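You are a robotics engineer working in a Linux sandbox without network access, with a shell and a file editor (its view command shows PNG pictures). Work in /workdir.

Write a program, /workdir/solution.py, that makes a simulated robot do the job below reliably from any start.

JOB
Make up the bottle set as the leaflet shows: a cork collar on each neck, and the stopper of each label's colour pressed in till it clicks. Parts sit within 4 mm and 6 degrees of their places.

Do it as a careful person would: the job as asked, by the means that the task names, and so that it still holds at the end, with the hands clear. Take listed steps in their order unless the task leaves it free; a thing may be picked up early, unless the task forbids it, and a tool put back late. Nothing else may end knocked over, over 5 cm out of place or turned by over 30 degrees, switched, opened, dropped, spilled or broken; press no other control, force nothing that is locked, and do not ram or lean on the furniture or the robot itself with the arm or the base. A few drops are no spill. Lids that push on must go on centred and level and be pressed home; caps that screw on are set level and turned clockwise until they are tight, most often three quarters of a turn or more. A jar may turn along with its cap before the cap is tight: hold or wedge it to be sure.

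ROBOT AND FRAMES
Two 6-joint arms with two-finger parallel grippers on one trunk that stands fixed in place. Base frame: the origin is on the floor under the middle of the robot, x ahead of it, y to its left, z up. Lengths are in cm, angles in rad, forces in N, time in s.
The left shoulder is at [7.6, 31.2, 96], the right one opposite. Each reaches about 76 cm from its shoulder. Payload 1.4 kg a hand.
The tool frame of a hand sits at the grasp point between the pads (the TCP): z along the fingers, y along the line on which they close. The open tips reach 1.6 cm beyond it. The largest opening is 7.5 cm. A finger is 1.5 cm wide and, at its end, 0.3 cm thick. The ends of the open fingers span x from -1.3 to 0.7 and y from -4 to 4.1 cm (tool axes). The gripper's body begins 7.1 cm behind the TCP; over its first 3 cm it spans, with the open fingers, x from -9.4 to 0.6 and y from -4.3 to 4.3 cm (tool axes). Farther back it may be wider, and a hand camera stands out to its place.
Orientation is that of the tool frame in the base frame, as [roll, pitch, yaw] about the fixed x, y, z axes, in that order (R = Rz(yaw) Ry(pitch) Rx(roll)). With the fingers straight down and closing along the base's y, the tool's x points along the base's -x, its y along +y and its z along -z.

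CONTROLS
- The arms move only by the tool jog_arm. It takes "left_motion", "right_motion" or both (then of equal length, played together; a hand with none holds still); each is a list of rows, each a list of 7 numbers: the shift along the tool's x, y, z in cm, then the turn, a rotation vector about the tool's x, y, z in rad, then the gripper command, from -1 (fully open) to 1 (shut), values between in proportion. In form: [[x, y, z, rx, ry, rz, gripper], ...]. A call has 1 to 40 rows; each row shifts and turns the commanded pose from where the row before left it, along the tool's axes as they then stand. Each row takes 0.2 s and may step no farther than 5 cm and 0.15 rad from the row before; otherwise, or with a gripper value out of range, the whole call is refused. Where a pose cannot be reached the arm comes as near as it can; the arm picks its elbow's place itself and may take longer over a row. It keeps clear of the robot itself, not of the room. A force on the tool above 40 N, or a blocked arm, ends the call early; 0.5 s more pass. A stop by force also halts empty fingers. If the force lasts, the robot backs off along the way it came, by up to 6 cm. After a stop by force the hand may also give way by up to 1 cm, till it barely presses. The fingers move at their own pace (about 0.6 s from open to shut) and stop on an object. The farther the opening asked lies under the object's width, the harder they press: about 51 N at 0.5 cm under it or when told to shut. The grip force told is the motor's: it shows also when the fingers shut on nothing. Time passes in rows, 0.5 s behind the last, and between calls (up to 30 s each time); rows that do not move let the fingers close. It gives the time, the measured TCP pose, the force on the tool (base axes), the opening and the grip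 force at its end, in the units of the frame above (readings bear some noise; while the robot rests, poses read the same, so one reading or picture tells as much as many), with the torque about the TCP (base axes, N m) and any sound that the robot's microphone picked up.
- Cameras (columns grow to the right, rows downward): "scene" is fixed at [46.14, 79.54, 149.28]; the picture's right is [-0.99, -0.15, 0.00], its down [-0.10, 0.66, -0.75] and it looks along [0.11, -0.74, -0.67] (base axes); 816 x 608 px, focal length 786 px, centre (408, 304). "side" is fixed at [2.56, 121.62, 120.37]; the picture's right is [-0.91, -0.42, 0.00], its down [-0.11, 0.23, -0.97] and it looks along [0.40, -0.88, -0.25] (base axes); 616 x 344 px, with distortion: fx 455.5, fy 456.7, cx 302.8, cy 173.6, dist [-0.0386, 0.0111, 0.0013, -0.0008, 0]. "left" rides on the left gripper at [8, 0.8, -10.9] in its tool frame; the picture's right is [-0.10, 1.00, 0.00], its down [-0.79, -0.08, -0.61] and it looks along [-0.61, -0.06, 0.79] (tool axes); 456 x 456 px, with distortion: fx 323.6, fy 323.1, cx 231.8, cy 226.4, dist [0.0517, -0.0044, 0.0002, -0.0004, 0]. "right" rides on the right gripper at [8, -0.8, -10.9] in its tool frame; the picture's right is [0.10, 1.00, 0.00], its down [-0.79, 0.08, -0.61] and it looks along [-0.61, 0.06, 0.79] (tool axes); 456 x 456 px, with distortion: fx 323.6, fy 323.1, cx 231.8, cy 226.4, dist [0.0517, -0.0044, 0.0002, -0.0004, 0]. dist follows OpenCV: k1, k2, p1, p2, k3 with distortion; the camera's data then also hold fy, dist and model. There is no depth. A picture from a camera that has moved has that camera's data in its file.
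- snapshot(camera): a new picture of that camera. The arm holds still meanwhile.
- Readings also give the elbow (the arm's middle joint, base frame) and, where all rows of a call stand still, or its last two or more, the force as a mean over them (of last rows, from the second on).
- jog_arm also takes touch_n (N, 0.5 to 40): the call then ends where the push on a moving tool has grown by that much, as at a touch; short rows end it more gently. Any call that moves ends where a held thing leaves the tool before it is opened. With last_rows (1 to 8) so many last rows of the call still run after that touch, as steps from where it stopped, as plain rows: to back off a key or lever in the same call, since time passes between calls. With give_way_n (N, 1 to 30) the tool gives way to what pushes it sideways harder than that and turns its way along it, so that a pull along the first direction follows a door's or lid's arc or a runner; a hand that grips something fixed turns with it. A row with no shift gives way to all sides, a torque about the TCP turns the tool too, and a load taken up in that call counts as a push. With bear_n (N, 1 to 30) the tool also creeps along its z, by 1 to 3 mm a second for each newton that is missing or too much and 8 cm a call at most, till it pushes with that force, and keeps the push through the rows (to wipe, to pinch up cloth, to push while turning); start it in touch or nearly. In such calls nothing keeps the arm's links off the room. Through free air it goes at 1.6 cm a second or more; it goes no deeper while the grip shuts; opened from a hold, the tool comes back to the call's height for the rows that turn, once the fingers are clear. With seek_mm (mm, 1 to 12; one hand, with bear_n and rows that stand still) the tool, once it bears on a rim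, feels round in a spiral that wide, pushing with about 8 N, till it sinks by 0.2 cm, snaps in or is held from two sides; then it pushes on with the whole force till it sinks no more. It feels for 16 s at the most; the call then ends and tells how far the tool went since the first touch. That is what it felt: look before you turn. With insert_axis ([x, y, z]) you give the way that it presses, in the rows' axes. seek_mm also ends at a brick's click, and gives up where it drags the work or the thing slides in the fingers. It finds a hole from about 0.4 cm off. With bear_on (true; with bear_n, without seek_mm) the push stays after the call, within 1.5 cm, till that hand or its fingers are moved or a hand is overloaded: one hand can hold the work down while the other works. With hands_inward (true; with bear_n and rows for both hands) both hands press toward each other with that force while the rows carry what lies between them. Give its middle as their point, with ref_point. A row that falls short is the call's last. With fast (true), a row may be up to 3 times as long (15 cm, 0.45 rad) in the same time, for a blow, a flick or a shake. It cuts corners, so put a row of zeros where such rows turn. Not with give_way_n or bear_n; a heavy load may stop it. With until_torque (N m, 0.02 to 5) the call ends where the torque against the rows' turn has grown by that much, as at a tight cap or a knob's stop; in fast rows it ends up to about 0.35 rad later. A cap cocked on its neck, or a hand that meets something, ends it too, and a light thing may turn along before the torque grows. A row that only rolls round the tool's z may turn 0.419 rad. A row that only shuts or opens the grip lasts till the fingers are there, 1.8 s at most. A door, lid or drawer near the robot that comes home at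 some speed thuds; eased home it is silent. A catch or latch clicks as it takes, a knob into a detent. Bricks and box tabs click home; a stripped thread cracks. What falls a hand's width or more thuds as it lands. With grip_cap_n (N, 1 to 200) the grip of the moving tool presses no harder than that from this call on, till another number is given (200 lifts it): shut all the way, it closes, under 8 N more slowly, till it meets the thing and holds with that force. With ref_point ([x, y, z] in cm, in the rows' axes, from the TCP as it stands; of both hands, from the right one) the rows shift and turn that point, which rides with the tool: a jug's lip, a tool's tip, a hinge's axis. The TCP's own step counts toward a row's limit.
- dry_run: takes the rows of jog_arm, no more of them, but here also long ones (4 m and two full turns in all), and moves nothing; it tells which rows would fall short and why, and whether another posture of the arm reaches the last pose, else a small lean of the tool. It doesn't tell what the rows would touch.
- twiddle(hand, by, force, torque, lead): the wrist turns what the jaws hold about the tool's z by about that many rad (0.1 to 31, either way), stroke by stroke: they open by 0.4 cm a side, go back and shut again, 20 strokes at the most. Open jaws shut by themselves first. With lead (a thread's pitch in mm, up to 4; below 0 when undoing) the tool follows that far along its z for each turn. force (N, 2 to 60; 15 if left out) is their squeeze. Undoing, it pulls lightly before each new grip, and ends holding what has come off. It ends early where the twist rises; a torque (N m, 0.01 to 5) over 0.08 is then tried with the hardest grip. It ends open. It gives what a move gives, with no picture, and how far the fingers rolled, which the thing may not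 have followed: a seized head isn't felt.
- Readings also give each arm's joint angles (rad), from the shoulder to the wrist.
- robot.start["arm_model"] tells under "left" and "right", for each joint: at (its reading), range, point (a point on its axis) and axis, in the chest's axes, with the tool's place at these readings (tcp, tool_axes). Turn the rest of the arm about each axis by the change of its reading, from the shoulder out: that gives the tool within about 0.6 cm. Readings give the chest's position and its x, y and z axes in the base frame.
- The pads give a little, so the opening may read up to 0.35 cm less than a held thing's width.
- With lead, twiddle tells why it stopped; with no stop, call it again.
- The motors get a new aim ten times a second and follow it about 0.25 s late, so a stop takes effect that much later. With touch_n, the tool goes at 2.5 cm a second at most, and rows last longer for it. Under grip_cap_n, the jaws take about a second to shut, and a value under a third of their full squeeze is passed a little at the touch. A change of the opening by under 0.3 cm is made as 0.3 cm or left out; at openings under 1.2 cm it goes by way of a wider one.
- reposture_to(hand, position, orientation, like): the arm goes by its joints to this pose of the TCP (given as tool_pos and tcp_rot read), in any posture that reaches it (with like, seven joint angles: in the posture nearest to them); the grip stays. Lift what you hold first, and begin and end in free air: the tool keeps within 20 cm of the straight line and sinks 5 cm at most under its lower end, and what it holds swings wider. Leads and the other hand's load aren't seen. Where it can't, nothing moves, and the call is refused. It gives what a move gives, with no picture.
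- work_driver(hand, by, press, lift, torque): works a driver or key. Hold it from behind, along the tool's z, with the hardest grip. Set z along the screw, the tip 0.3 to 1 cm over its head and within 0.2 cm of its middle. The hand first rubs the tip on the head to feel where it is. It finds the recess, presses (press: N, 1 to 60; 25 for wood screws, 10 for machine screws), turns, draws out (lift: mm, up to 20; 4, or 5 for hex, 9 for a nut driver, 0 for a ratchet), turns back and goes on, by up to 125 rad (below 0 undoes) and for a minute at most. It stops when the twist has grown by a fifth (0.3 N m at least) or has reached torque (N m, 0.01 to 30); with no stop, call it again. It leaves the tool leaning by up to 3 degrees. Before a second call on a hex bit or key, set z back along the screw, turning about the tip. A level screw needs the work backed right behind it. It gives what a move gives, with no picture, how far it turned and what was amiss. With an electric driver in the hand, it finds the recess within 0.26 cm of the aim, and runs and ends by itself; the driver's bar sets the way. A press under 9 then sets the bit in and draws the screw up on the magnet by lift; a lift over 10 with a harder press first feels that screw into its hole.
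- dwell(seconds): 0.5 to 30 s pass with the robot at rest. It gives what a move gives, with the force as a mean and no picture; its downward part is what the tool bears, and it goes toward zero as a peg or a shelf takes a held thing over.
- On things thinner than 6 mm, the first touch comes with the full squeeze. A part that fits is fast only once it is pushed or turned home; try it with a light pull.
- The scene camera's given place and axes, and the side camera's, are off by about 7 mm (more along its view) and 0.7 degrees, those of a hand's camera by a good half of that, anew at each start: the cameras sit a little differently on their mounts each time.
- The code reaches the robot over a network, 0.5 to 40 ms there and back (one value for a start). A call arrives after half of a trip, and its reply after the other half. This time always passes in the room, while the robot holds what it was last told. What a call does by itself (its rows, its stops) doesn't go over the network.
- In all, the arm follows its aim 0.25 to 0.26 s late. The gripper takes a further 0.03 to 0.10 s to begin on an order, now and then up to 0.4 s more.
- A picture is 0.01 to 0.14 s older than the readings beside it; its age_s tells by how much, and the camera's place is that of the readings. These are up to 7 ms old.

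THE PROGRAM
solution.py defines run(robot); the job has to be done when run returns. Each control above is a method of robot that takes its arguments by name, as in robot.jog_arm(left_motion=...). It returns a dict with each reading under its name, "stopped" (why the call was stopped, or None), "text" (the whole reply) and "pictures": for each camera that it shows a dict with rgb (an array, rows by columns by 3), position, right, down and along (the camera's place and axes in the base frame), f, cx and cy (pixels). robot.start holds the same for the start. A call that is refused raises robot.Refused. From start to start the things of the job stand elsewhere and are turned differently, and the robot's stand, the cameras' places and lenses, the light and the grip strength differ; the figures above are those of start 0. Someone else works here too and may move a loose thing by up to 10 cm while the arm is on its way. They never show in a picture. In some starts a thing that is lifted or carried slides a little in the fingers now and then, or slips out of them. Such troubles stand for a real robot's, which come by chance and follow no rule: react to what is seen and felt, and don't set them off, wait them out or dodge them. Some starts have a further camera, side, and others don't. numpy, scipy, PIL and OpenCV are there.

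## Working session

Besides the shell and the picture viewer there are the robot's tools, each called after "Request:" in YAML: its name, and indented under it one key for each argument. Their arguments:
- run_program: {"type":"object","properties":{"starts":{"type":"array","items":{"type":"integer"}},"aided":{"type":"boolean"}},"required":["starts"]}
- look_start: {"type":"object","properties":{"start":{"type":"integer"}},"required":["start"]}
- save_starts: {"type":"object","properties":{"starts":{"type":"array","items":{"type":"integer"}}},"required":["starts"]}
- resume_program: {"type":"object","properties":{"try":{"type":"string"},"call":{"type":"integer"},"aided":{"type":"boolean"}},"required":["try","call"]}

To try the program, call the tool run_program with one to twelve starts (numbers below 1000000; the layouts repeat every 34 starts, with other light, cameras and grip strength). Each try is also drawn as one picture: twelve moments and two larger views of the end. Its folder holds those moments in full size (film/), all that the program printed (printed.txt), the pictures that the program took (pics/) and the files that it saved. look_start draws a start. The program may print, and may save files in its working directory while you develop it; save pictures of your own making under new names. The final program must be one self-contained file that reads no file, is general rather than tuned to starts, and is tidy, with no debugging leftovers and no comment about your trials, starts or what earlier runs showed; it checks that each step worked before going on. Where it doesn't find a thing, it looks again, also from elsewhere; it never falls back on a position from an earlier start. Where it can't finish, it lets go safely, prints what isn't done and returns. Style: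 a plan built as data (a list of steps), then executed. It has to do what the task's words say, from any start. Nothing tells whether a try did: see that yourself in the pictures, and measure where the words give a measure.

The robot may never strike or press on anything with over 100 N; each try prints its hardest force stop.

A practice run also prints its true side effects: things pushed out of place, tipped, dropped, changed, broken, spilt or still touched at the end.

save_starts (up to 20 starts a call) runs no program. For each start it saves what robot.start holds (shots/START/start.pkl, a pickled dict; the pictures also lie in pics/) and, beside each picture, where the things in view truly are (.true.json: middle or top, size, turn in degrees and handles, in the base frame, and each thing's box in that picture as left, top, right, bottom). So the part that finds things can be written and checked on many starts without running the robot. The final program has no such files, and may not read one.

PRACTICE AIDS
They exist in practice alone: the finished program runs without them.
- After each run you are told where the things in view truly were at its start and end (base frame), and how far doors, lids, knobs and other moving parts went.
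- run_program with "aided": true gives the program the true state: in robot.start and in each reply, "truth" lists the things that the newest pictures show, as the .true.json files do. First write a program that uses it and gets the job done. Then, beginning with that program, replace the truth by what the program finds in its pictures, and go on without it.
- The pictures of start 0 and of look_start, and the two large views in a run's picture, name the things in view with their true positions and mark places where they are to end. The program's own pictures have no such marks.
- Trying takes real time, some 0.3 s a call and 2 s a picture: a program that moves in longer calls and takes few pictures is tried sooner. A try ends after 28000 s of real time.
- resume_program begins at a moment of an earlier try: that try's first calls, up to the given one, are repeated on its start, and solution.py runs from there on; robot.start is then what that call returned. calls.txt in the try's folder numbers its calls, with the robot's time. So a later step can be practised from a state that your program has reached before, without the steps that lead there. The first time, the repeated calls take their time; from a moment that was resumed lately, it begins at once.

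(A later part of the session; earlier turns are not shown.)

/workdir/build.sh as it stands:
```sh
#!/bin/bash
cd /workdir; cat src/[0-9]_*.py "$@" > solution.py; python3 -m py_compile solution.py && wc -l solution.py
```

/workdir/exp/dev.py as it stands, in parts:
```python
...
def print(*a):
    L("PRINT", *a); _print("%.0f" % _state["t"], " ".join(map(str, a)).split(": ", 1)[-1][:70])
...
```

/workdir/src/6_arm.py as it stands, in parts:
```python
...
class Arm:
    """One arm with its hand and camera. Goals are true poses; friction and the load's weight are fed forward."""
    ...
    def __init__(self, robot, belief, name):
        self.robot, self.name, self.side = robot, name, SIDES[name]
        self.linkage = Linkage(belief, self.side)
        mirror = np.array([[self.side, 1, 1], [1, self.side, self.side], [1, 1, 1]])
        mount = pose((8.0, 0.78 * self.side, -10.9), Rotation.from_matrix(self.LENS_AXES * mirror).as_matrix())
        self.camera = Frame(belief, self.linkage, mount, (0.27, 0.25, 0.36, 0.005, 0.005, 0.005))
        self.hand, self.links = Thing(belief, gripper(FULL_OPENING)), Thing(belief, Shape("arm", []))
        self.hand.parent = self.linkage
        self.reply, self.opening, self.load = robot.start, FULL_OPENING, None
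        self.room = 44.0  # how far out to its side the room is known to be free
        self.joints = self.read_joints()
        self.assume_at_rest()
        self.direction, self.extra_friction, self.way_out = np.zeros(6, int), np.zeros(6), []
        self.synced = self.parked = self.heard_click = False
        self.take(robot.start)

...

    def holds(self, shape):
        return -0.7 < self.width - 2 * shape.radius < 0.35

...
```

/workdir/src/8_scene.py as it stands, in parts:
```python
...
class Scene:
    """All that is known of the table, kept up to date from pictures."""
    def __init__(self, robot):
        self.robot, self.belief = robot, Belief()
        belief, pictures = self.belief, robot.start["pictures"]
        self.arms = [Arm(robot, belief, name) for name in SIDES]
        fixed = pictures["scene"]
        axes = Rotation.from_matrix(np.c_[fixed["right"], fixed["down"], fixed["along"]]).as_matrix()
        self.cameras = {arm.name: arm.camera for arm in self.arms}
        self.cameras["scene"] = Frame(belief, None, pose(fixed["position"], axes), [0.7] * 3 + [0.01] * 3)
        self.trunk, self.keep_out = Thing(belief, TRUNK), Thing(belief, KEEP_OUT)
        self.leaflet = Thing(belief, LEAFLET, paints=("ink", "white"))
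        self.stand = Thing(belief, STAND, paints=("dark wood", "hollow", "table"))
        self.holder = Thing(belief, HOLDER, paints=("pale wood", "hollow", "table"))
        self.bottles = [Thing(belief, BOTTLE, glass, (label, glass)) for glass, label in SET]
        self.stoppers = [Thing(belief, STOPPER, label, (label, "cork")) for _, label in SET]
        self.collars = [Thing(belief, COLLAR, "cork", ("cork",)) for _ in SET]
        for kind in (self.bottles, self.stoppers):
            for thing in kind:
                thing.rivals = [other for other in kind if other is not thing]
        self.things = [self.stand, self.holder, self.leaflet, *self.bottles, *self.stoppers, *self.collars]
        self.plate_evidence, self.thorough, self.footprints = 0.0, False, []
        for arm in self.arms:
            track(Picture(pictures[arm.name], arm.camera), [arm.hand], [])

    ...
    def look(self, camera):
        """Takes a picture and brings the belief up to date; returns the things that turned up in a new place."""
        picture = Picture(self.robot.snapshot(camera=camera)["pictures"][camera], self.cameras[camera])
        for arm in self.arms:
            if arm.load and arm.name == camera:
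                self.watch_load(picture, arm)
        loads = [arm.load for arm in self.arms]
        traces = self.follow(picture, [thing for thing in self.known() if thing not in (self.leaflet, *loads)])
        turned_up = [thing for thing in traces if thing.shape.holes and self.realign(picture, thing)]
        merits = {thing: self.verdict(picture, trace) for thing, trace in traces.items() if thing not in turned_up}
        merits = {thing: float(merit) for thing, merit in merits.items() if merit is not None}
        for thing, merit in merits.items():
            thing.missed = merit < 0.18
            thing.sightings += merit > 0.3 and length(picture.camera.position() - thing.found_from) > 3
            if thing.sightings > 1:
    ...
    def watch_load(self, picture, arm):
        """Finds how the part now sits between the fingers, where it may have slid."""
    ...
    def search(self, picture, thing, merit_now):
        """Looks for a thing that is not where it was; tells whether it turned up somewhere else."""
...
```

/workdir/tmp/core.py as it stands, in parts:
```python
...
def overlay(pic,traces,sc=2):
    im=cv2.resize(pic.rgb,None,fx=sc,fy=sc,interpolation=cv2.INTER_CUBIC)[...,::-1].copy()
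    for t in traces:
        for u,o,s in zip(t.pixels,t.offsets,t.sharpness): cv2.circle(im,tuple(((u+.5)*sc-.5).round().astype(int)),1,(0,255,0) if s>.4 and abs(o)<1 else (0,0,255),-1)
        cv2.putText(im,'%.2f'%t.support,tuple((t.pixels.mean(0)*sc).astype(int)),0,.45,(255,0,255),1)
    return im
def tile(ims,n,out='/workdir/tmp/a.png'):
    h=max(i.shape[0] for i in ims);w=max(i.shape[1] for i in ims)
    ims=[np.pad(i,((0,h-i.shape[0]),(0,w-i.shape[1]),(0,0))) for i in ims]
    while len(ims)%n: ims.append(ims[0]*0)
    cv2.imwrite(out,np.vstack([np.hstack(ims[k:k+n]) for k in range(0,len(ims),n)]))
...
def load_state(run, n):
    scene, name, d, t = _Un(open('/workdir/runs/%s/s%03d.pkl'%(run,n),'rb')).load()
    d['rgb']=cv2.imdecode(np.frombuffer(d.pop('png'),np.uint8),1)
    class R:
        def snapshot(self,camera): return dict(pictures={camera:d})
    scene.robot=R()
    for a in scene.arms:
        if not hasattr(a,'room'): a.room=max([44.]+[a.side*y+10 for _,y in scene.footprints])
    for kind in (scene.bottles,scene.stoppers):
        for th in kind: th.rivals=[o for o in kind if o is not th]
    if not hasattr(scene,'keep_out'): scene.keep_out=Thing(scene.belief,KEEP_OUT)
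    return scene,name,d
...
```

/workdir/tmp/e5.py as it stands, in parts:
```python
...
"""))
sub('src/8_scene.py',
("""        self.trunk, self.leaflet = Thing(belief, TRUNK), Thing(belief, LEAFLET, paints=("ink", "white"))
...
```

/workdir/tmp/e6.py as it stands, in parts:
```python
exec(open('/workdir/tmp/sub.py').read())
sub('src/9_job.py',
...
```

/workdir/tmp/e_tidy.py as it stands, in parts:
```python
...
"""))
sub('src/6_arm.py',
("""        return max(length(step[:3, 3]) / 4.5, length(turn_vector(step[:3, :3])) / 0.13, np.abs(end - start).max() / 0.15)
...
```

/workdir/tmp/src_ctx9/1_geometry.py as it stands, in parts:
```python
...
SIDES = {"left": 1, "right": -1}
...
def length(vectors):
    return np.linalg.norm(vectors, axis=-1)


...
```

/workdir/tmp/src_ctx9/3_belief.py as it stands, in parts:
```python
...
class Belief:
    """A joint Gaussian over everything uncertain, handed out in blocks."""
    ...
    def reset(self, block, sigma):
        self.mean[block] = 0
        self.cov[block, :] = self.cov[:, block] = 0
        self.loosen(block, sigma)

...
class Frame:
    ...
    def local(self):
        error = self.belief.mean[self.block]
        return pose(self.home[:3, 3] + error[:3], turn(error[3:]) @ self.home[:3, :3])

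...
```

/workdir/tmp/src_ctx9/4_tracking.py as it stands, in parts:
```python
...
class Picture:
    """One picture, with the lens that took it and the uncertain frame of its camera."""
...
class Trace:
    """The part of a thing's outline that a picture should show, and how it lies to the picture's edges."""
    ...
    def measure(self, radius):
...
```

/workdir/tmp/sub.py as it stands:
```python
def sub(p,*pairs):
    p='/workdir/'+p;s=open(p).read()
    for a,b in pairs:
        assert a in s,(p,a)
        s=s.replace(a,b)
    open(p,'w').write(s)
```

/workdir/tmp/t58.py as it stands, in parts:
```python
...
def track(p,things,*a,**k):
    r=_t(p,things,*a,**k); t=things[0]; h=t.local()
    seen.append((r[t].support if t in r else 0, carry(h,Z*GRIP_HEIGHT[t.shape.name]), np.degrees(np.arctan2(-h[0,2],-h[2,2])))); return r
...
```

```bash
cd /workdir; export OMP_NUM_THREADS=1 OPENBLAS_NUM_THREADS=1; cat > tmp/t61.py <<'E'
exec(open('/workdir/tmp/core.py').read())
class R: pass
ims=[]
for s in sys.argv[1:]:
    r=R(); r.start=pickle.load(open('/workdir/shots/%s/start.pkl'%s,'rb'))
    scene=Scene(r)
    for a in scene.arms:
        pic=Picture(r.start['pictures'][a.name],a.camera)
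        tr=Trace(pic,a.hand,[]); tr.measure(2)
        print(s,a.name,a.camera.local()[:3,3],tr.support,len(tr.points))
        ims.append(overlay(pic,[tr],1.5))
tile(ims,2)
E
python3 tmp/t61.py 116
```

```text
116 left [  8.571   0.978 -11.332] 0.8814793343910569 98
116 right [  7.827  -1.114 -11.563] 0.43796469740140037 98
```

View /workdir/tmp/a.png

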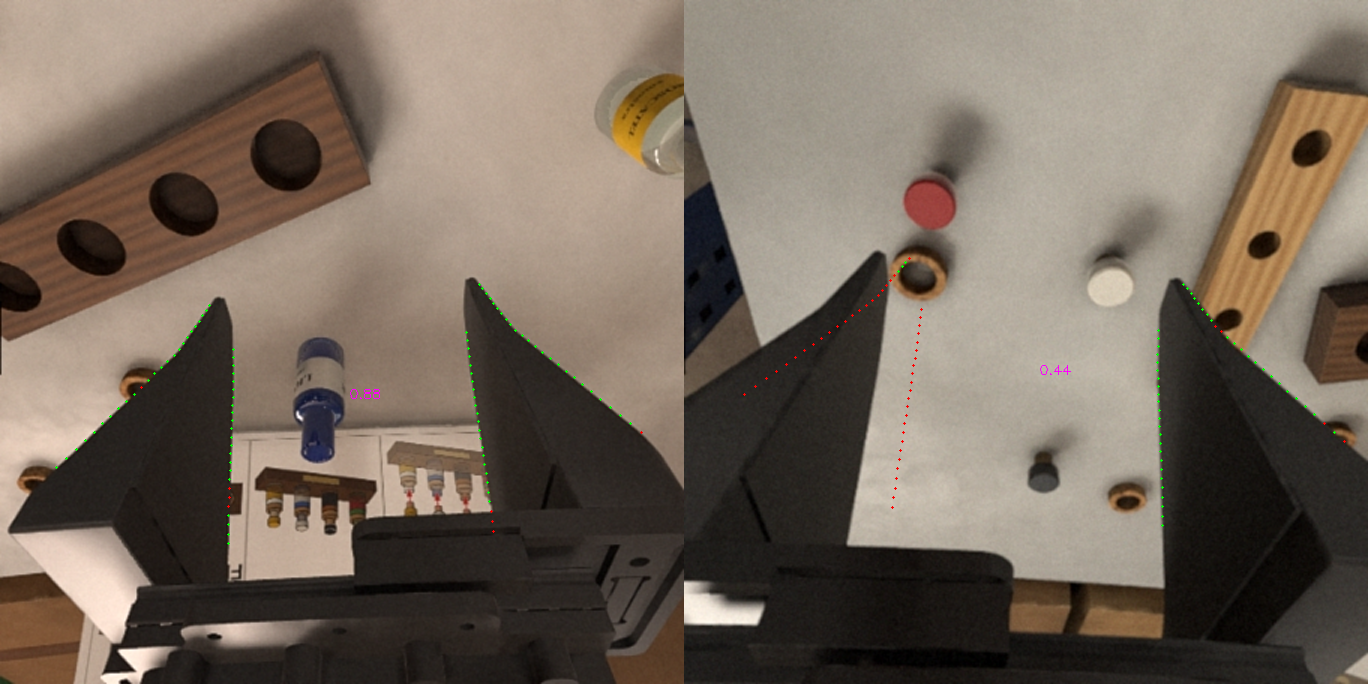

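```bash
cd /workdir; export OMP_NUM_THREADS=1 OPENBLAS_NUM_THREADS=1; cat runs/035_start116/pics/000_right.json | head -c 700; echo; cat > tmp/t62.py <<'E'
exec(open('/workdir/tmp/core.py').read())
import json,re,os
seen={}
for f in sorted(glob.glob('/workdir/runs/*/pics/000_right.png')+glob.glob('/workdir/shots/*/pics/000_right.png')):
    s=int(re.search(r'(?:start|shots/)(\d+)',f).group(1))
    if s not in seen: seen[s]=os.path.dirname(f)
class R: pass
r=R(); r.start=pickle.load(open('/workdir/shots/116/start.pkl','rb'))
res=[]
for s,dn in sorted(seen.items()):
    for name in ('left','right'):
        try: d=json.load(open(dn+'/000_%s.json'%name))
        except Exception as e: continue
        d['rgb']=cv2.imread(dn+'/000_%s.png'%name)[...,::-1].copy()
        out=[]
        for sig in ((0.27,0.25,0.36),(0.45,0.4,0.55)):
            b=Belief(); a=Arm(r,b,name); b.reset(a.camera.block,(*sig,.005,.005,.005))
            t0=time.time(); tr=track(Picture(d,a.camera),[a.hand],[])[a.hand]
            out.append((tr.support,a.camera.local()[:3,3],time.time()-t0))
        res.append((s,name,out))
        if out[0][0]<0.7 or out[1][0]<0.7 or length(out[0][1]-out[1][1])>0.06: print(s,name,out)
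print(len(res), np.sort([o[2][1][0] for o in res])[:15], np.mean([o[2][1][2] for o in res]))
M=np.array([o[2][1][1]*(1,SIDES[o[1]],1) for o in res]); print(M.mean(0),M.std(0),np.corrcoef(M.T),M.min(0),M.max(0))
E
python3 tmp/t62.py
```

```text
{"position": [22.31, -30.82, 106.93], "right": [-0.1068, 0.9942, 0.0085], "down": [0.7839, 0.0789, 0.6157], "along": [0.6116, 0.0724, -0.7879], "f": 323.6, "cx": 231.8, "cy": 226.4, "fy": 323.1, "dist": [0.0517, -0.0044, 0.0002, -0.0004, 0], "model": "radial", "age_s": 0.113}
116 right [(np.float64(0.4379646974014128), array([  7.827,  -1.114, -11.563]), 0.05465984344482422), (np.float64(0.8803579703697201), array([ 6.912, -0.601, -9.85 ]), 0.06297731399536133)]
230 [0.749 0.771 0.781 0.798 0.8   0.802 0.806 0.81  0.811 0.812 0.817 0.819 0.82  0.821 0.822] 0.062355885298355763
[  8.02    0.77  -10.959] [0.292 0.245 0.375] [[ 1.     0.105 -0.503]
 [ 0.105  1.    -0.178]
 [-0.503 -0.178  1.   ]] [  6.912   0.101 -11.968] [ 8.596  1.458 -9.606]
```

```bash
cd /workdir; export OMP_NUM_THREADS=1 OPENBLAS_NUM_THREADS=1; cp -r src tmp/src_ctx10; cat > tmp/e.py <<'E'
exec(open('/workdir/tmp/sub.py').read())
sub('src/6_arm.py',("(0.27, 0.25, 0.36, 0.005, 0.005, 0.005))","(0.5, 0.4, 0.6, 0.005, 0.005, 0.005))"),
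 ("self.synced = self.parked = self.heard_click = False","self.synced = self.parked = self.heard_click = self.fingers_seen = False"),
 ("    def holds(self, shape):",'''    def find_fingers(self, picture):
        """Learns where the hand's camera sits, if its picture shows the outline of both fingers."""
        traces = track(picture, [self.hand], [], least=0.65)
        self.fingers_seen = any(trace.support > 0.65 for trace in traces.values())

    def holds(self, shape):'''))
sub('src/8_scene.py',("            track(Picture(pictures[arm.name], arm.camera), [arm.hand], [])","            arm.find_fingers(Picture(pictures[arm.name], arm.camera))"),
("""            if arm.load and arm.name == camera:
                self.watch_load(picture, arm)
""","""            if arm.name == camera and arm.load:
                self.watch_load(picture, arm)
            elif arm.name == camera and not arm.fingers_seen:
                arm.find_fingers(picture)
"""))
E
python3 tmp/e.py; sed -i 's/(0.45,0.4,0.55)/(0.5,0.4,0.6)/' tmp/t62.py; python3 tmp/t62.py; sed -i "s/        if not hasattr(a,'room')/        a.fingers_seen=True\n        if not hasattr(a,'room')/" tmp/core.py; sed -n 110,260p src/6_arm.py
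```

```text
116 right [(np.float64(0.4379646974014128), array([  7.827,  -1.114, -11.563]), 0.05670332908630371), (np.float64(0.8797291444937404), array([ 6.91 , -0.602, -9.849]), 0.07008147239685059)]
230 [0.747 0.771 0.78  0.801 0.804 0.805 0.81  0.812 0.812 0.819 0.821 0.821 0.823 0.823 0.824] 0.06780164552771527
[  8.02   0.77 -10.96] [0.292 0.245 0.376] [[ 1.     0.104 -0.505]
 [ 0.104  1.    -0.178]
 [-0.505 -0.178  1.   ]] [  6.91    0.101 -11.97 ] [ 8.598  1.459 -9.605]
                raise Obstruction(f"the {self.name} arm's move was refused: {refusal}") from refusal
            self.command, self.aim = part[-1], aim
            self.take(reply)
            trouble = reply["stopped"] or ("it fell short" if "out of reach" in reply["text"] else None)
            if trouble:
                self.synced = False
                self.assume_at_rest()
                self.sync()
            if self.load and not self.holds(self.load.shape):
                raise Setback(f"the {self.load.name} slipped from the {self.name} hand")
            if trouble:
                raise Obstruction(f"the {self.name} arm stopped: {trouble}")

    def sync(self):
        """Pins the robot's commanded pose down, which a stop of either arm leaves unknown; any push ends."""
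        tool = forward(self.side, self.joints)[0]
        angles = Rotation.from_matrix(tool[:3, :3]).as_euler("xyz")
        try:
            reply = self.robot.reposture_to(hand=self.name, position=tool[:3, 3].tolist(), orientation=angles.tolist(),
                                            like=np.insert(self.joints, 2, 0).tolist())
        except self.robot.Refused:
            return
        self.synced = not reply["stopped"]
        self.assume_at_rest()
        self.take(reply)

    def levers(self, joints):
        """The joints' torques (N m) that push the tool down with one newton."""
        tool, points, directions = forward(self.side, joints)
        return -0.01 * np.cross(directions, tool[:3, 3] - points)[:, 2]

    def overreach(self, joints, force):
        """How far beyond some readings the command must lie to push down with a force."""
        return force * self.levers(joints) * (1 / self.STIFFNESS + Linkage.YIELD[0])

    def order(self, joints, direction=0):
        """The command that stops the joints at some readings if they come in a direction; 0 urges neither way."""
        weights = np.abs(gravity_torques(*forward(self.side, joints)))
        friction = self.FRICTION + self.FRICTION_BY_LOAD * weights + self.extra_friction
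        weight = self.BOTTLE_WEIGHT if self.load and self.load.shape is BOTTLE else 0.0
        return joints + direction * friction - self.DROOP - weight * self.levers(joints) / self.STIFFNESS

    def follow(self, route, pace=0.8, free=True):
        """Moves through joint readings, easing in and out; moves in free air teach the friction."""
        route = np.array([self.joints, *route])
        marks = np.cumsum([0] + [self.stride(a, b) + 1e-6 for a, b in itertools.pairwise(route)])
        count = int(marks[-1] / pace) + 2
        speeds = np.minimum(np.minimum(np.arange(count), np.arange(count)[::-1]) * 0.35 + 0.35, 1)
        places = np.cumsum(speeds) / speeds.sum() * marks[-1]
        commands, anchor = [self.command], self.joints.copy()
        for stop in np.array([np.interp(places, marks, column) for column in route.T]).T:
            moving = np.abs(stop - anchor) > 0.0008
            self.direction[moving], anchor[moving] = np.sign(stop - anchor)[moving], stop[moving]
            commands.append(np.where(moving, self.order(stop, self.direction), commands[-1]))
        self.play(commands[1:] + commands[-1:])
        if free and self.synced:
            travelled = np.abs(route[-1] - route[0]) > 0.03
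            shortfall = self.direction * (route[-1] - self.joints).clip(-0.008, 0.008) * travelled
            self.extra_friction = (self.extra_friction + 0.15 * shortfall).clip(-0.004, 0.008)

    def straight(self, start, end):
        """Joint readings along the straight way between two poses."""
        shift, twist = end[:3, 3] - start[:3, 3], turn_vector(end[:3, :3] @ start[:3, :3].T)
        shares = np.linspace(0, 1, int(max(length(shift) / 2, length(twist) / 0.1)) + 2)[1:]
        route = [self.linkage.solve(pose(start[:3, 3] + k * shift, turn(k * twist) @ start[:3, :3]), self.direction)
                 for k in shares]
        if any(joints is None or joint_margin(joints) < -0.02 for joints in route):
            raise Obstruction(f"the {self.name} arm cannot reach there")
        return route

    def glide(self, *goals, pace=0.55, free=True):
        """Moves in straight lines through poses."""
        legs = [self.straight(a, b) for a, b in itertools.pairwise([self.pose(), *goals])]
        self.follow([joints for leg in legs for joints in leg], pace, free)

    def crossing(self, point, goal):
        """How far a point in the tool's frame misses a goal if the shoulder alone lowers it, and the slopes of that."""
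        point = carry(self.pose(), point)
        slopes = twists_at(point, self.linkage.joint_motions())[:3]
        flatten = np.c_[np.eye(2), -slopes[:2, 1] / slopes[2, 1]]
        return flatten @ (point - goal), flatten @ slopes

    def line_up(self, point, goal, tolerance):
        """Trims the first joint and the wrist, each with a short run-up, till the point would come down on the goal."""
        trim = np.zeros(6)
        for _ in range(6):
            miss, slopes = self.crossing(point, goal)
            steps = np.zeros(6)
            steps[[0, 3]] = np.linalg.solve(slopes[:, [0, 3]], -miss)
            chosen = np.abs(steps) * length(slopes.T) > tolerance
            if not chosen.any():
                return
            wanted, self.direction[chosen] = self.joints + steps.clip(-0.04, 0.04), 1
            resting = np.r_[self.command[0], self.order(self.joints)[1:]]
            run_up = np.where(chosen, self.order(wanted, -1) - 0.012, resting)
            arrival = np.where(chosen, self.order(wanted, 1) + trim, resting)
            self.play([run_up, run_up, (run_up + arrival) / 2, arrival, arrival])
            trim += 0.6 * chosen * (wanted - self.joints)

    def sink(self, point, height):
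        """Lowers a point in the tool's frame to a height by the shoulder alone; friction holds the other joints."""
        point, shoulder = carry(self.pose(), point), np.eye(6)[1]
        start = self.order(self.joints, shoulder)
        step = (height - point[2]) / twists_at(point, self.linkage.joint_motions())[2, 1]
        start[0], self.direction[1] = (start[0] + self.command[0]) / 2, 1
        self.play([start + shoulder * step * share for share in (0, 0.2, 0.4, 0.6, 0.8, 1, 1)])

    def lean_to(self, command):
        self.play([*np.linspace(self.command, command, 4)[1:], command])

    def press(self, forces, enough=lambda: False):
        """Pushes straight down, harder and harder till it is enough, then lets up; the hand keeps its place."""
        start, rest, trim = (self.command + self.order(self.joints)) / 2, self.joints, np.zeros(6)
        slopes = twists_at(self.pose()[:3, 3], self.linkage.joint_motions())[:2]
        for force in forces:
            self.lean_to(start + trim + self.overreach(rest, force))
            if enough() or self.push > 32:
                break
            drift = slopes @ (self.joints - rest - force * self.levers(rest) * Linkage.YIELD[0])
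            trim[[0, 3]] -= np.linalg.solve(slopes[:, [0, 3]], drift).clip((-0.005, -0.03), (0.005, 0.03))
        self.lean_to(start)

    def ease(self):
        """Takes all push off the hand."""
        for _ in range(3):
            self.lean_to(self.joints - self.DROOP)
            if abs(self.push) < 8:
                return

    def set_opening(self, opening):
        self.opening = min(opening, FULL_OPENING)
        self.play([self.command] * 3)

    def withdraw(self):
        """Leaves the work by the way that was planned for it."""
        while self.way_out and self.way_out[0][2, 3] < self.pose()[2, 3] + 0.2:
            self.way_out.pop(0)
        if self.way_out:
            first, *rest = self.way_out
            straight_up = shifted(self.pose(), Z * (first[2, 3] - self.pose()[2, 3]))
            self.glide(straight_up if rest else first, *rest)
        self.way_out = []
```

```bash
cd /workdir; cat src/7_planning.py; cat src/5_finding.py
```

```text
# ------------------------------------------------------------------ planning

CEILING = TABLE_HEIGHT + 16.0
PITCHES = sorted(np.radians(np.r_[-60:50:5, 47.5, 50:62, 70:151:10, -150:-69:10]), key=lambda pitch: abs(pitch - 0.25))
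SPINS = [pose(rotation=turn(Z * angle)) for angle in np.radians(np.arange(0, 360, 10))]
PINCH, EYE = np.array([0.0, 0.0, 0.9]), np.array([8.0, 0.0, -10.9])  # in the tool's frame
GRIP_HEIGHT = {"bottle": 5.4, "collar": 0.95, "stopper": 2.8}
RELAY_COST = 2.5


@dataclass
class Margins:
    """How much room a grip has; the later ones of the list are for parts that are hemmed in or far away."""
    play: float  # of the open fingers round the part
    gap: float  # between the hand and other things
    table: float  # between the hand's body and the table
    elbow: float  # its least bend
    ahead: float = 0.0  # of the part's axis beyond the pinch
    leans: tuple = (0.0,)  # of the hand to either side, as it takes the part
    drop: float = 0.0  # of a part that cannot be set right down


MARGINS = (
    Margins(2.2, 0.3, 0.8, 0.5),
    Margins(1.2, 0.3, 0.5, 0.42),
    Margins(2.2, 0.3, 0.3, 0.42, leans=(-0.5, -0.35, 0.35, 0.5)),
    Margins(1.0, 0.0, 0.25, 0.42, ahead=0.4),
    Margins(2.0, 0.1, 0.2, 0.35, ahead=0.2, leans=(-0.55, -0.42, 0.42, 0.55)),
    Margins(1.0, 0.2, 0.2, 0.42, ahead=0.9, drop=0.5),
    Margins(0.8, 0.2, 0.2, 0.38, ahead=1.3, drop=1.5),
    Margins(0.8, -0.15, 0.1, 0.35, ahead=0.4, drop=1.5),
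    Margins(0.8, 0.0, 0.1, 0.35, ahead=1.7, drop=1.5),
)


def hold_for(shape, pitch, ahead=0.0, pinch=PINCH):
    """The pose in the tool's frame of a round part that is gripped at a pitch to its axis."""
    rotation = tool_rotation(0, pitch).T
    return pose(pinch + rotation @ (ahead, 0, -GRIP_HEIGHT[shape.name]), rotation)


def hand_balls(opening):
    """Centres and radii of balls that stand for the hand, in the tool's frame."""
    balls = []
    for z, sign in itertools.product((1.4, 0.4, -0.6, -1.6, -3, -4.4, -5.8, -7.1), (1, -1)):
        back, thick = np.interp(-z, (-1.6, 0, 7.1), (-0.5, -1.9, -8)), np.interp(-z, (-1.4, 1.3, 7.1), (0.3, 0.7, 3.1))
        balls += [(x, sign * (opening / 2 + y), z, 0) for x in (0.7, back / 2, back) for y in (0, thick)]
    balls += [(x, y, -8.3, 1.5) for x in (-8, -5.6, -3.2, -0.8) for y in (-3.2, 0, 3.2)]
    balls += [(-4.4, 0, z, 3) for z in (-12, -15, -18)] + [(-9.5, 0, -19.5, 4)]
    balls += [(x, 0, -12.5, 1.1) for x in (0, 2, 4, 6)]
    camera = ((7.7, -11.85), (9, -10.85), (10, -12.15), (8.7, -13.15))
    balls += [(x, y, z, 0.4) for x, z in camera for y in (-1.7, 0, 1.7)]
    return np.array(balls)


def part_balls(shape, hold):
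    """The same for a part whose pose in the tool's frame is hold."""
    points = np.vstack([ring(solid.radius + 0.05, z, count=10)[0] for solid in shape.solids
                        for z in np.linspace(solid.low, solid.high, 2 + int((solid.high - solid.low) / 3))])
    return np.c_[carry(hold, points), np.zeros(len(points))]


def lowest(balls, tool):
    return (balls[:, :3] @ tool[2, :3] - balls[:, 3]).min() + tool[2, 3]


class Obstacles:
    """Things as they are believed to stand, for measuring gaps to them."""

    def __init__(self, things):
        self.entries = [(thing, inverse(thing.pose()), thing.position()) for thing in things]

    def gap(self, centres, radii, skip=None):
        least = np.inf
        for thing, back, position in self.entries:
            extent = thing.shape.radius + 3 + (thing.shape.height if back[2, 2] < 0.9 else 0)
            near = length(centres[:, :2] - position[:2]) - radii < extent
            if thing is not skip and near.any():
                least = min(least, (thing.shape.distance(carry(back, centres[near])) - radii[near]).min())
        return least

    def sweep(self, balls, start, end, skip=None):
        """The least gap of balls on a straight way."""
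        shift = end[:3, 3] - start[:3, 3]
        centres = carry(start, balls[:, :3]) + np.linspace(0, 1, int(length(shift) / 1.2) + 2)[:, None, None] * shift
        return self.gap(centres.reshape(-1, 3), np.tile(balls[:, 3], len(centres)), skip)

    def hide(self, target, eye, base):
        """Whether anything but the base and what it bears stands between the eye and a target."""
        return any(thing.shape.hides(carry(back, [target]), carry(back, eye), 0.4).any()
                   for thing, back, _ in self.entries if not base or not (thing is base or thing.rides(base)))


@dataclass(eq=False)
class Spot:
    """A pose for a part, how far it must rise from there to be free, and what it sits in or on."""
    place: np.ndarray
    rise: float = 1.2
    base: Thing = None
    leans: tuple = (0.0,)


@dataclass
class Visit:
    """A way for a hand down to a spot: from the perch to the lifted pose, then straight down to its work."""
    arm: Arm
    spot: Spot
    spin: np.ndarray
    hold: np.ndarray
    opening: float
    cost: float = 0.0
    drop: float = 0.0
    lifted: np.ndarray = None
    perch: np.ndarray = None

    def work(self):
        return shifted(self.spot.place @ self.spin @ inverse(self.hold), Z * self.drop)

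    def resembles(self, other):
        step = inverse(self.work()) @ other.work()
        return self.arm is other.arm and length(step[:3, 3]) < 2 and length(turn_vector(step[:3, :3])) < 0.3


class Planner:
    """Rates ways of taking and placing one part."""

    def __init__(self, arms, things, part, margins, barred=()):
        self.part, self.margins, self.barred = part, margins, barred
        self.arms = [arm for arm in arms if arm.load in (None, part)]
        self.obstacles = Obstacles(thing for thing in things if thing is not part and not thing.rides(part))
        self.opening = 2 * part.shape.radius + margins.play
        self.hand = hand_balls(self.opening)
        self.body = self.hand[self.hand[:, 2] < -3]
        self.holder = next((arm for arm in arms if arm.load is part), None)
        self.successor = Planner(arms, things, part, replace(margins, ahead=0.0), barred) if margins.ahead else None
        self.visits = {}

    def posture_cost(self, arm, tool):
        joints = arm.linkage.solve(tool)
        if joints is None or joint_margin(joints) < 0.06 or joints[2] < self.margins.elbow or abs(joints[0]) > 1.9:
            return np.inf
        return (max(0, 0.2 - joint_margin(joints)) * 8 + max(0, 0.9 - joints[2]) * 4
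                + 0.5 * (joints[4] - np.pi / 2) ** 2 + 0.1 * joints[5] ** 2)

    def complete(self, visit):
        """Adds the best way out, and the cost of tight gaps, a blocked view and overhang; false if there is none."""
        arm, work, base, obstacles = visit.arm, visit.work(), visit.spot.base, self.obstacles
        lifted = visit.lifted = shifted(work, Z * visit.spot.rise)
        gap = min(obstacles.sweep(self.hand, work, lifted), obstacles.gap(*arm.forearm(arm.linkage.solve(work))))
        if gap < self.margins.gap or any(visit.resembles(other) for other in self.barred):
            return False
        held, target = part_balls(self.part.shape, visit.hold), carry(visit.spot.place, Z * self.part.shape.height / 2)
        climb = max(CEILING - lowest(np.vstack([self.hand, held]), lifted), 3.0)
        back, inward = -work[:3, 2], unit((arm_root(arm.side) - target) * (1, 1, 0))
        ways = []
        for penalty, way in ((0, back), (0.15, Z + back), (0.3, Z), (0.4, Z + 0.35 * inward + back / 2)):
            perch = shifted(lifted, way * climb / way[2])
            posture = max(self.posture_cost(arm, place) for place in (lifted, perch))
            if np.isfinite(posture):
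                tight = min(gap, obstacles.sweep(self.hand, lifted, perch),
                            obstacles.sweep(held, lifted, perch, base) + 0.3)
                blocked = np.mean([obstacles.hide(target, carry(place, EYE), base) for place in (lifted, perch)])
                overhang = max(arm.overhang(arm.linkage.solve(place)) for place in (lifted, perch))
                risks = 1.5 * max(0, 1.8 - tight) ** 2 + 1.5 * blocked + 0.35 * overhang
                if tight >= self.margins.gap:
                    ways.append((penalty + 0.3 * posture + risks, perch))
                    if not risks:
                        break
        if ways:
            extra, visit.perch = min(ways, key=lambda option: option[0])
            visit.cost += extra
        return bool(ways)

    def best_visit(self, arm, spot, hold, drop=0.0):
        """The best workable visit to a spot with the part held so, if there is one."""
        if spot.base and length(carry(inverse(hold), PINCH)[:2]) > 0.85:
            return None
        options, best, bound = [], None, np.inf
        grip = pose(Z * GRIP_HEIGHT[self.part.shape.name])
        leans = [grip @ pose(rotation=turn(X * lean)) @ inverse(grip) for lean in spot.leans]
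        for lean, spin in itertools.product(leans, SPINS):
            visit = Visit(arm, spot, spin @ lean, hold, self.opening)
            work = visit.work()
            room = min(lowest(self.hand, work) + 0.1, lowest(self.body, work) - self.margins.table) - TABLE_HEIGHT
            if work[2, 2] < -0.45 and abs(work[2, 1]) < 0.55 and room > -drop:
                visit.drop = max(0.0, -room)
                visit.cost = self.posture_cost(arm, visit.work()) + 4 * (abs(work[2, 1]) + visit.drop)
                options.append(visit)
        for visit in sorted(options, key=lambda option: option.cost):
            if visit.cost < bound - 0.15 and self.complete(visit) and visit.cost < bound:
                best, bound = visit, visit.cost
        return best

    def visit(self, arm, spot, pitch):
        if (arm, spot, pitch) not in self.visits:
            head_down = abs(pitch) > 2.2
            hold = hold_for(self.part.shape, pitch, self.margins.ahead, PINCH + 0.4 * Z * head_down)
            self.visits[arm, spot, pitch] = self.best_visit(arm, spot, hold)
        return self.visits[arm, spot, pitch]

    def transfer(self, start, goal, bound=np.inf):
        """The cost and the visits of the cheapest way from start to goal in one grip; no start means from the hand."""
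        if start is None:
            placing = self.best_visit(self.holder, goal, self.part.local(), self.margins.drop)
            return (placing.cost, [placing]) if placing and placing.cost < bound else (np.inf, [])
        best = []
        for pitch, arm in itertools.product(PITCHES, self.arms):
            cost = (5 if goal.base else 1) * min(abs(pitch - 0.25), 1.3) ** 2
            for spot in (goal, start) if goal.base else (start, goal):
                visit = self.visit(arm, spot, pitch) if cost < bound - 0.15 else None
                cost += visit.cost if visit else np.inf
            if cost < bound:
                bound, best = cost, [self.visit(arm, start, pitch), self.visit(arm, goal, pitch)]
        return (bound if best else np.inf), best

    def stations(self, goal, places, tier):
        """Where the part may go next, each with its toll and the later move that it must allow.

        Tier 0 is the goal, tier 1 are standing rests, and tier 2 lying ones, for a part that has to be turned over.
        """
        if tier == 0:
            return [(0.0, goal, None)] if goal else []
        shape = self.part.shape
        room = np.array([shape.radius if tier == 1 else shape.height / 2 + 1])
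        free = [place for place in places if self.obstacles.gap(np.array([[*place, TABLE_HEIGHT + 1]]), room) > 2.5]
        rests = [Spot(shape.resting(0, 0, place)) for place in free[:12 if tier == 1 else 4]]
        if tier == 1:
            return [(RELAY_COST + 0.03 * rank, rest, goal and (rest, goal)) for rank, rest in enumerate(rests)]
        stations = []
        for rest, heading in itertools.product(rests, np.radians(np.arange(0, 360, 45))):
            lying, tipped = (Spot(shape.resting(tilt, heading, rest.place[:2, 3])) for tilt in (shape.tilts[1], 1.8))
            stations += [(2 * RELAY_COST, lying, (lying, rest)), (2 * RELAY_COST + 1, tipped, (lying, rest))]
        return stations

    def next_visits(self, start, goal, places, tiers):
        """The visits of the best next move: a taking and a placing, or a placing alone for a part in a hand."""
        if start and not any(self.visit(arm, start, pitch) for pitch in PITCHES for arm in self.arms):
            return []
        least, best = np.inf, []
        for tier in tiers:
            if least < (0, RELAY_COST + 1, np.inf)[tier]:
                break
            for toll, spot, later in self.stations(goal, places, tier):
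                cost, visits = self.transfer(start, spot, least - toll)
                if visits and later:
                    cost += (self.successor or self).transfer(*later, least - toll - cost)[0]
                if toll + cost < least:
                    least, best = toll + cost, visits
        return best


# ------------------------------------------------------------------ finding

def facing(places, eye):
    """Spins poses of a round part about its axis till their x axis faces the eye."""
    axes, toward = places[:, :3, 2], eye - places[:, :3, 3]
    fronts = unit(toward - axes * (toward * axes).sum(1, keepdims=True))
    spun = places.copy()
    spun[:, :3, 0], spun[:, :3, 1] = fronts, np.cross(axes, fronts)
    return spun


def spread_over(places, points):
    """The points as each of many poses carries them."""
    return points @ places[:, :3, :3].transpose(0, 2, 1) + places[:, None, :3, 3]


def paint_match(picture, thing, blockers):
    """How well the patches that the picture shows of a thing have their colours, and not those of a stray rival."""
    eye = picture.camera.position()
    place = facing(thing.pose()[None], eye)[0] if thing.shape.walls else thing.pose()
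    matches, strays = [], [rival.paints for rival in thing.rivals if rival.sightings < 2 or rival.missed]
    for patch, *paints in zip(thing.shape.patches, thing.paints, *strays):
        points = carry(place, patch)
        shown = picture.covers(points) & ~hidden(points + 0.6 * unit(eye - points), eye, blockers)
        if shown.mean() > 0.3:
            matches.append([picture.likeness(paint, points[shown]).mean() for paint in paints])
    if not matches:
        return 0.3
    own, *rivals = np.prod(matches, 0) ** (1 / len(matches))
    return own * (0.3 if max(rivals, default=0) > own + 0.05 else 1)


def steep(picture, points):
    """Whether the camera looks down on the points steeply enough to tell small things apart."""
    return unit(picture.camera.position() - points)[..., 2] > 0.42


def table_share(picture, centre, radius, blockers):
    """How much of a ring on the table looks like table, of the part in view; None if too little is."""
    points = ring(radius, TABLE_HEIGHT, count=24)[0] + (centre[0], centre[1], 0)
    shown = picture.covers(points) & ~hidden(points, picture.camera.position(), blockers)
    return picture.likeness("table", points[shown]).mean() if shown.sum() >= 6 else None


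def rough_merits(picture, thing, places):
    """A quick rating of many poses of about the same tilt, by colours and edges."""
    eye, shape = picture.camera.position(), thing.shape
    places = facing(places, eye) if shape.walls else places
    own_eye, colours = carry(inverse(places[len(places) // 2]), eye), np.ones(len(places))
    for patch, paint in zip(shape.patches, thing.paints):
        colours *= (0.1 + 0.9 * picture.likeness(paint, spread_over(places, patch)).mean(1)) ** (1 / len(thing.paints))
    likely = np.flatnonzero(colours > max(0.25, 0.6 * colours.max()))
    merits = np.zeros(len(places))
    points, steps = shape.outline(own_eye)
    shown = np.flatnonzero(~shape.hides(points, own_eye))
    shown = shown[::1 + len(shown) // 48]
    for some in np.array_split(likely, 1 + len(likely) // 5000) if len(likely) else []:
        starts = spread_over(places[some], points[shown])
        pixels = picture.project(starts)
        along = picture.project(spread_over(places[some], (points + 0.1 * steps)[shown])) - pixels
        inside = ((pixels > 0) & (pixels < picture.size)).all(-1)
        merits[some] = colours[some] * (0.15 + (picture.edge_scores(pixels, along) * inside).mean(1))
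    return merits


def resting_places(picture, thing, tilt, blockers, reach):
    """Batches of the poses in view in which a thing could rest, within reach of where it was last."""
    shape, eye = thing.shape, picture.camera.position()
    if shape is LEAFLET:
        spacing, headings = 0.8, np.radians(np.arange(-111, -68, 3))
    elif not shape.walls:
        spacing, headings = 1.0, np.radians(np.arange(0, 180, 5))
    else:
        spacing, headings = 0.4, np.radians(np.arange(0, 360, 15)) if 0 < tilt < np.pi else [0.0]
    grid = table_grid(spacing)
    grid = grid[length(grid[:, :2] - thing.position()[:2]) < reach]
    for blocker in blockers:
        if blocker.shape in (STAND, HOLDER) and shape.walls and thing.missed and tilt in shape.tilts:
            grid[blocker.shape.distance(carry(inverse(blocker.pose()), grid + Z)) < 0, 2] += blocker.shape.height
    middles = grid + Z * (carry(shape.resting(tilt, 0), Z * shape.height / 2)[2] - TABLE_HEIGHT)
    seen = picture.covers(middles, 0) & (length(middles - eye) > shape.height / 2 + 3)
    if shape.walls:
        seen[seen] = steep(picture, middles[seen]) & ~hidden(middles[seen] + Z * 0.5, eye, blockers)
    for heading in headings if seen.any() else []:
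        places = np.tile(shape.resting(tilt, heading), (seen.sum(), 1, 1))
        places[:, :3, 3] += grid[seen] - Z * TABLE_HEIGHT
        yield places


def slack(shape, place, shift, turning):
    """Doubts of a resting pose: along the table, about the vertical where that shows, and in tilt if it is propped."""
    rise, tilt = (0.3, 0.15) if shape.needs_prop(place) else (0.0, 0.0)
    turning *= not shape.walls or abs(place[2, 2]) < 0.999
    return twists(place[:3, 2] * shape.height / 2, np.eye(3)) * (shift, shift, rise, tilt, tilt, turning)


def clashes(thing, other, eye):
    """Whether a thing would stand in another, or owe its looks to one of its kind or to a collar behind its cork."""
    borrowed = {(thing.shape, thing.shape): thing.middle(), (STOPPER, COLLAR): thing.position()}
    spot = borrowed.get((thing.shape, other.shape))
    if spot is not None and length(np.cross(spot - eye, unit(other.middle() - eye))) < other.shape.radius:
        return True
    return other.shape.distance(carry(inverse(other.pose()), thing.middle())) < 0.4


def examine(picture, thing, place, blockers):
    """Fits a thing to the picture from a rough pose, leaving the belief alone; returns a merit and the fitted pose."""
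    scratch, shape = Belief(), thing.shape
    view, trial = copy.copy(picture), Thing(scratch, shape, paints=thing.paints)
    view.camera, trial.rivals = Frame(scratch, None, picture.camera.pose()), thing.rivals
    if shape is STAND and place[:3, 0] @ thing.pose()[:3, 0] < 0:
        place = place @ HALF_TURN
    trial.attach(None, place, slack(shape, place, *((0.5, 0.12) if shape.walls else (1.0, 0.05))))
    others, shown = [blocker for blocker in blockers if not blocker.rides(thing)], [trial]
    for rider in (blocker for blocker in blockers if blocker.rides(thing)):
        shown.append(Thing(scratch, rider.shape))
        shown[-1].attach(trial, inverse(thing.pose()) @ rider.pose(), np.zeros(6))
    trace = track(view, [trial], others + shown, least=0.2).get(trial)
    if trace is None or any(clashes(trial, other, view.camera.position()) for other in others):
        return 0.0, place
    in_view = min(1, trace.share / (0.8 if shape.walls else 0.55))
    merit = trace.support * paint_match(view, trial, others + shown) * in_view
    around = table_share(view, trial.middle(), shape.radius + 1.5, others + shown) if shape.walls else None
    if shape.needs_prop(trial.pose()):
        skin = carry(trial.pose(), shape.outline(X * 50)[0])
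        gap = min(other.shape.distance(carry(inverse(other.pose()), skin)).min() for other in others)
        merit *= 0.4 if abs(gap) > 1.0 else 0.9 if shape is BOTTLE else 0.78
    return merit * (1 if around is None else min(1, around / 0.6)), trial.pose()


def shows_hole(picture, thing, along, blockers):
    """Whether the picture shows a hole amid wood at a place on the axis of a board."""
    place, shape = thing.pose(), thing.shape
    (rim, steps), (around, _) = (ring(shape.bore + wider, shape.height, along) for wider in (0, 0.7))
    points, ahead = carry(place, rim), carry(place, rim + 0.1 * steps)
    shown = picture.covers(points) & ~hidden(points, picture.camera.position(), blockers, thing)
    edges = picture.edge_scores(picture.project(points), picture.project(ahead) - picture.project(points))
    return (edges * shown).mean() > 0.4 and picture.likeness(thing.paints[0], carry(place, around)).mean() > 0.4


def find(picture, thing, blockers, tilts, reach):
    """The merit and pose of the best match for a thing in a picture."""
    found, shape = [], thing.shape
    for tilt in tilts:
        merits, places = [np.zeros(0)], [np.zeros((0, 4, 4))]
        for batch in resting_places(picture, thing, tilt, blockers, reach if tilt in shape.tilts else 15.0):
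            rated = rough_merits(picture, thing, batch)
            best = np.argsort(-rated)[:300]
            merits.append(rated[best])
            places.append(batch[best])
        merits, places = np.concatenate(merits), np.concatenate(places)
        for _ in range(4):
            if merits.max(initial=0) > 0.1:
                best = merits.argmax()
                merit, place = examine(picture, thing, places[best], blockers)
                mistrust = sum(0.1 for mirage in thing.mirages if shape.apart(mirage, place) < shape.radius)
                found.append((merit - mistrust, place))
                merits[shape.apart(places, places[best]) < 1.5] = 0
        if any(merit > 0.7 for merit, _ in found):
            break
    return max(found, key=lambda match: match[0], default=(0.0, None))
```

```bash
cd /workdir; ./build.sh exp/dev.py; python3 -c "import ast;ast.parse(open('solution.py').read())"
```

```text
2215 solution.py
```

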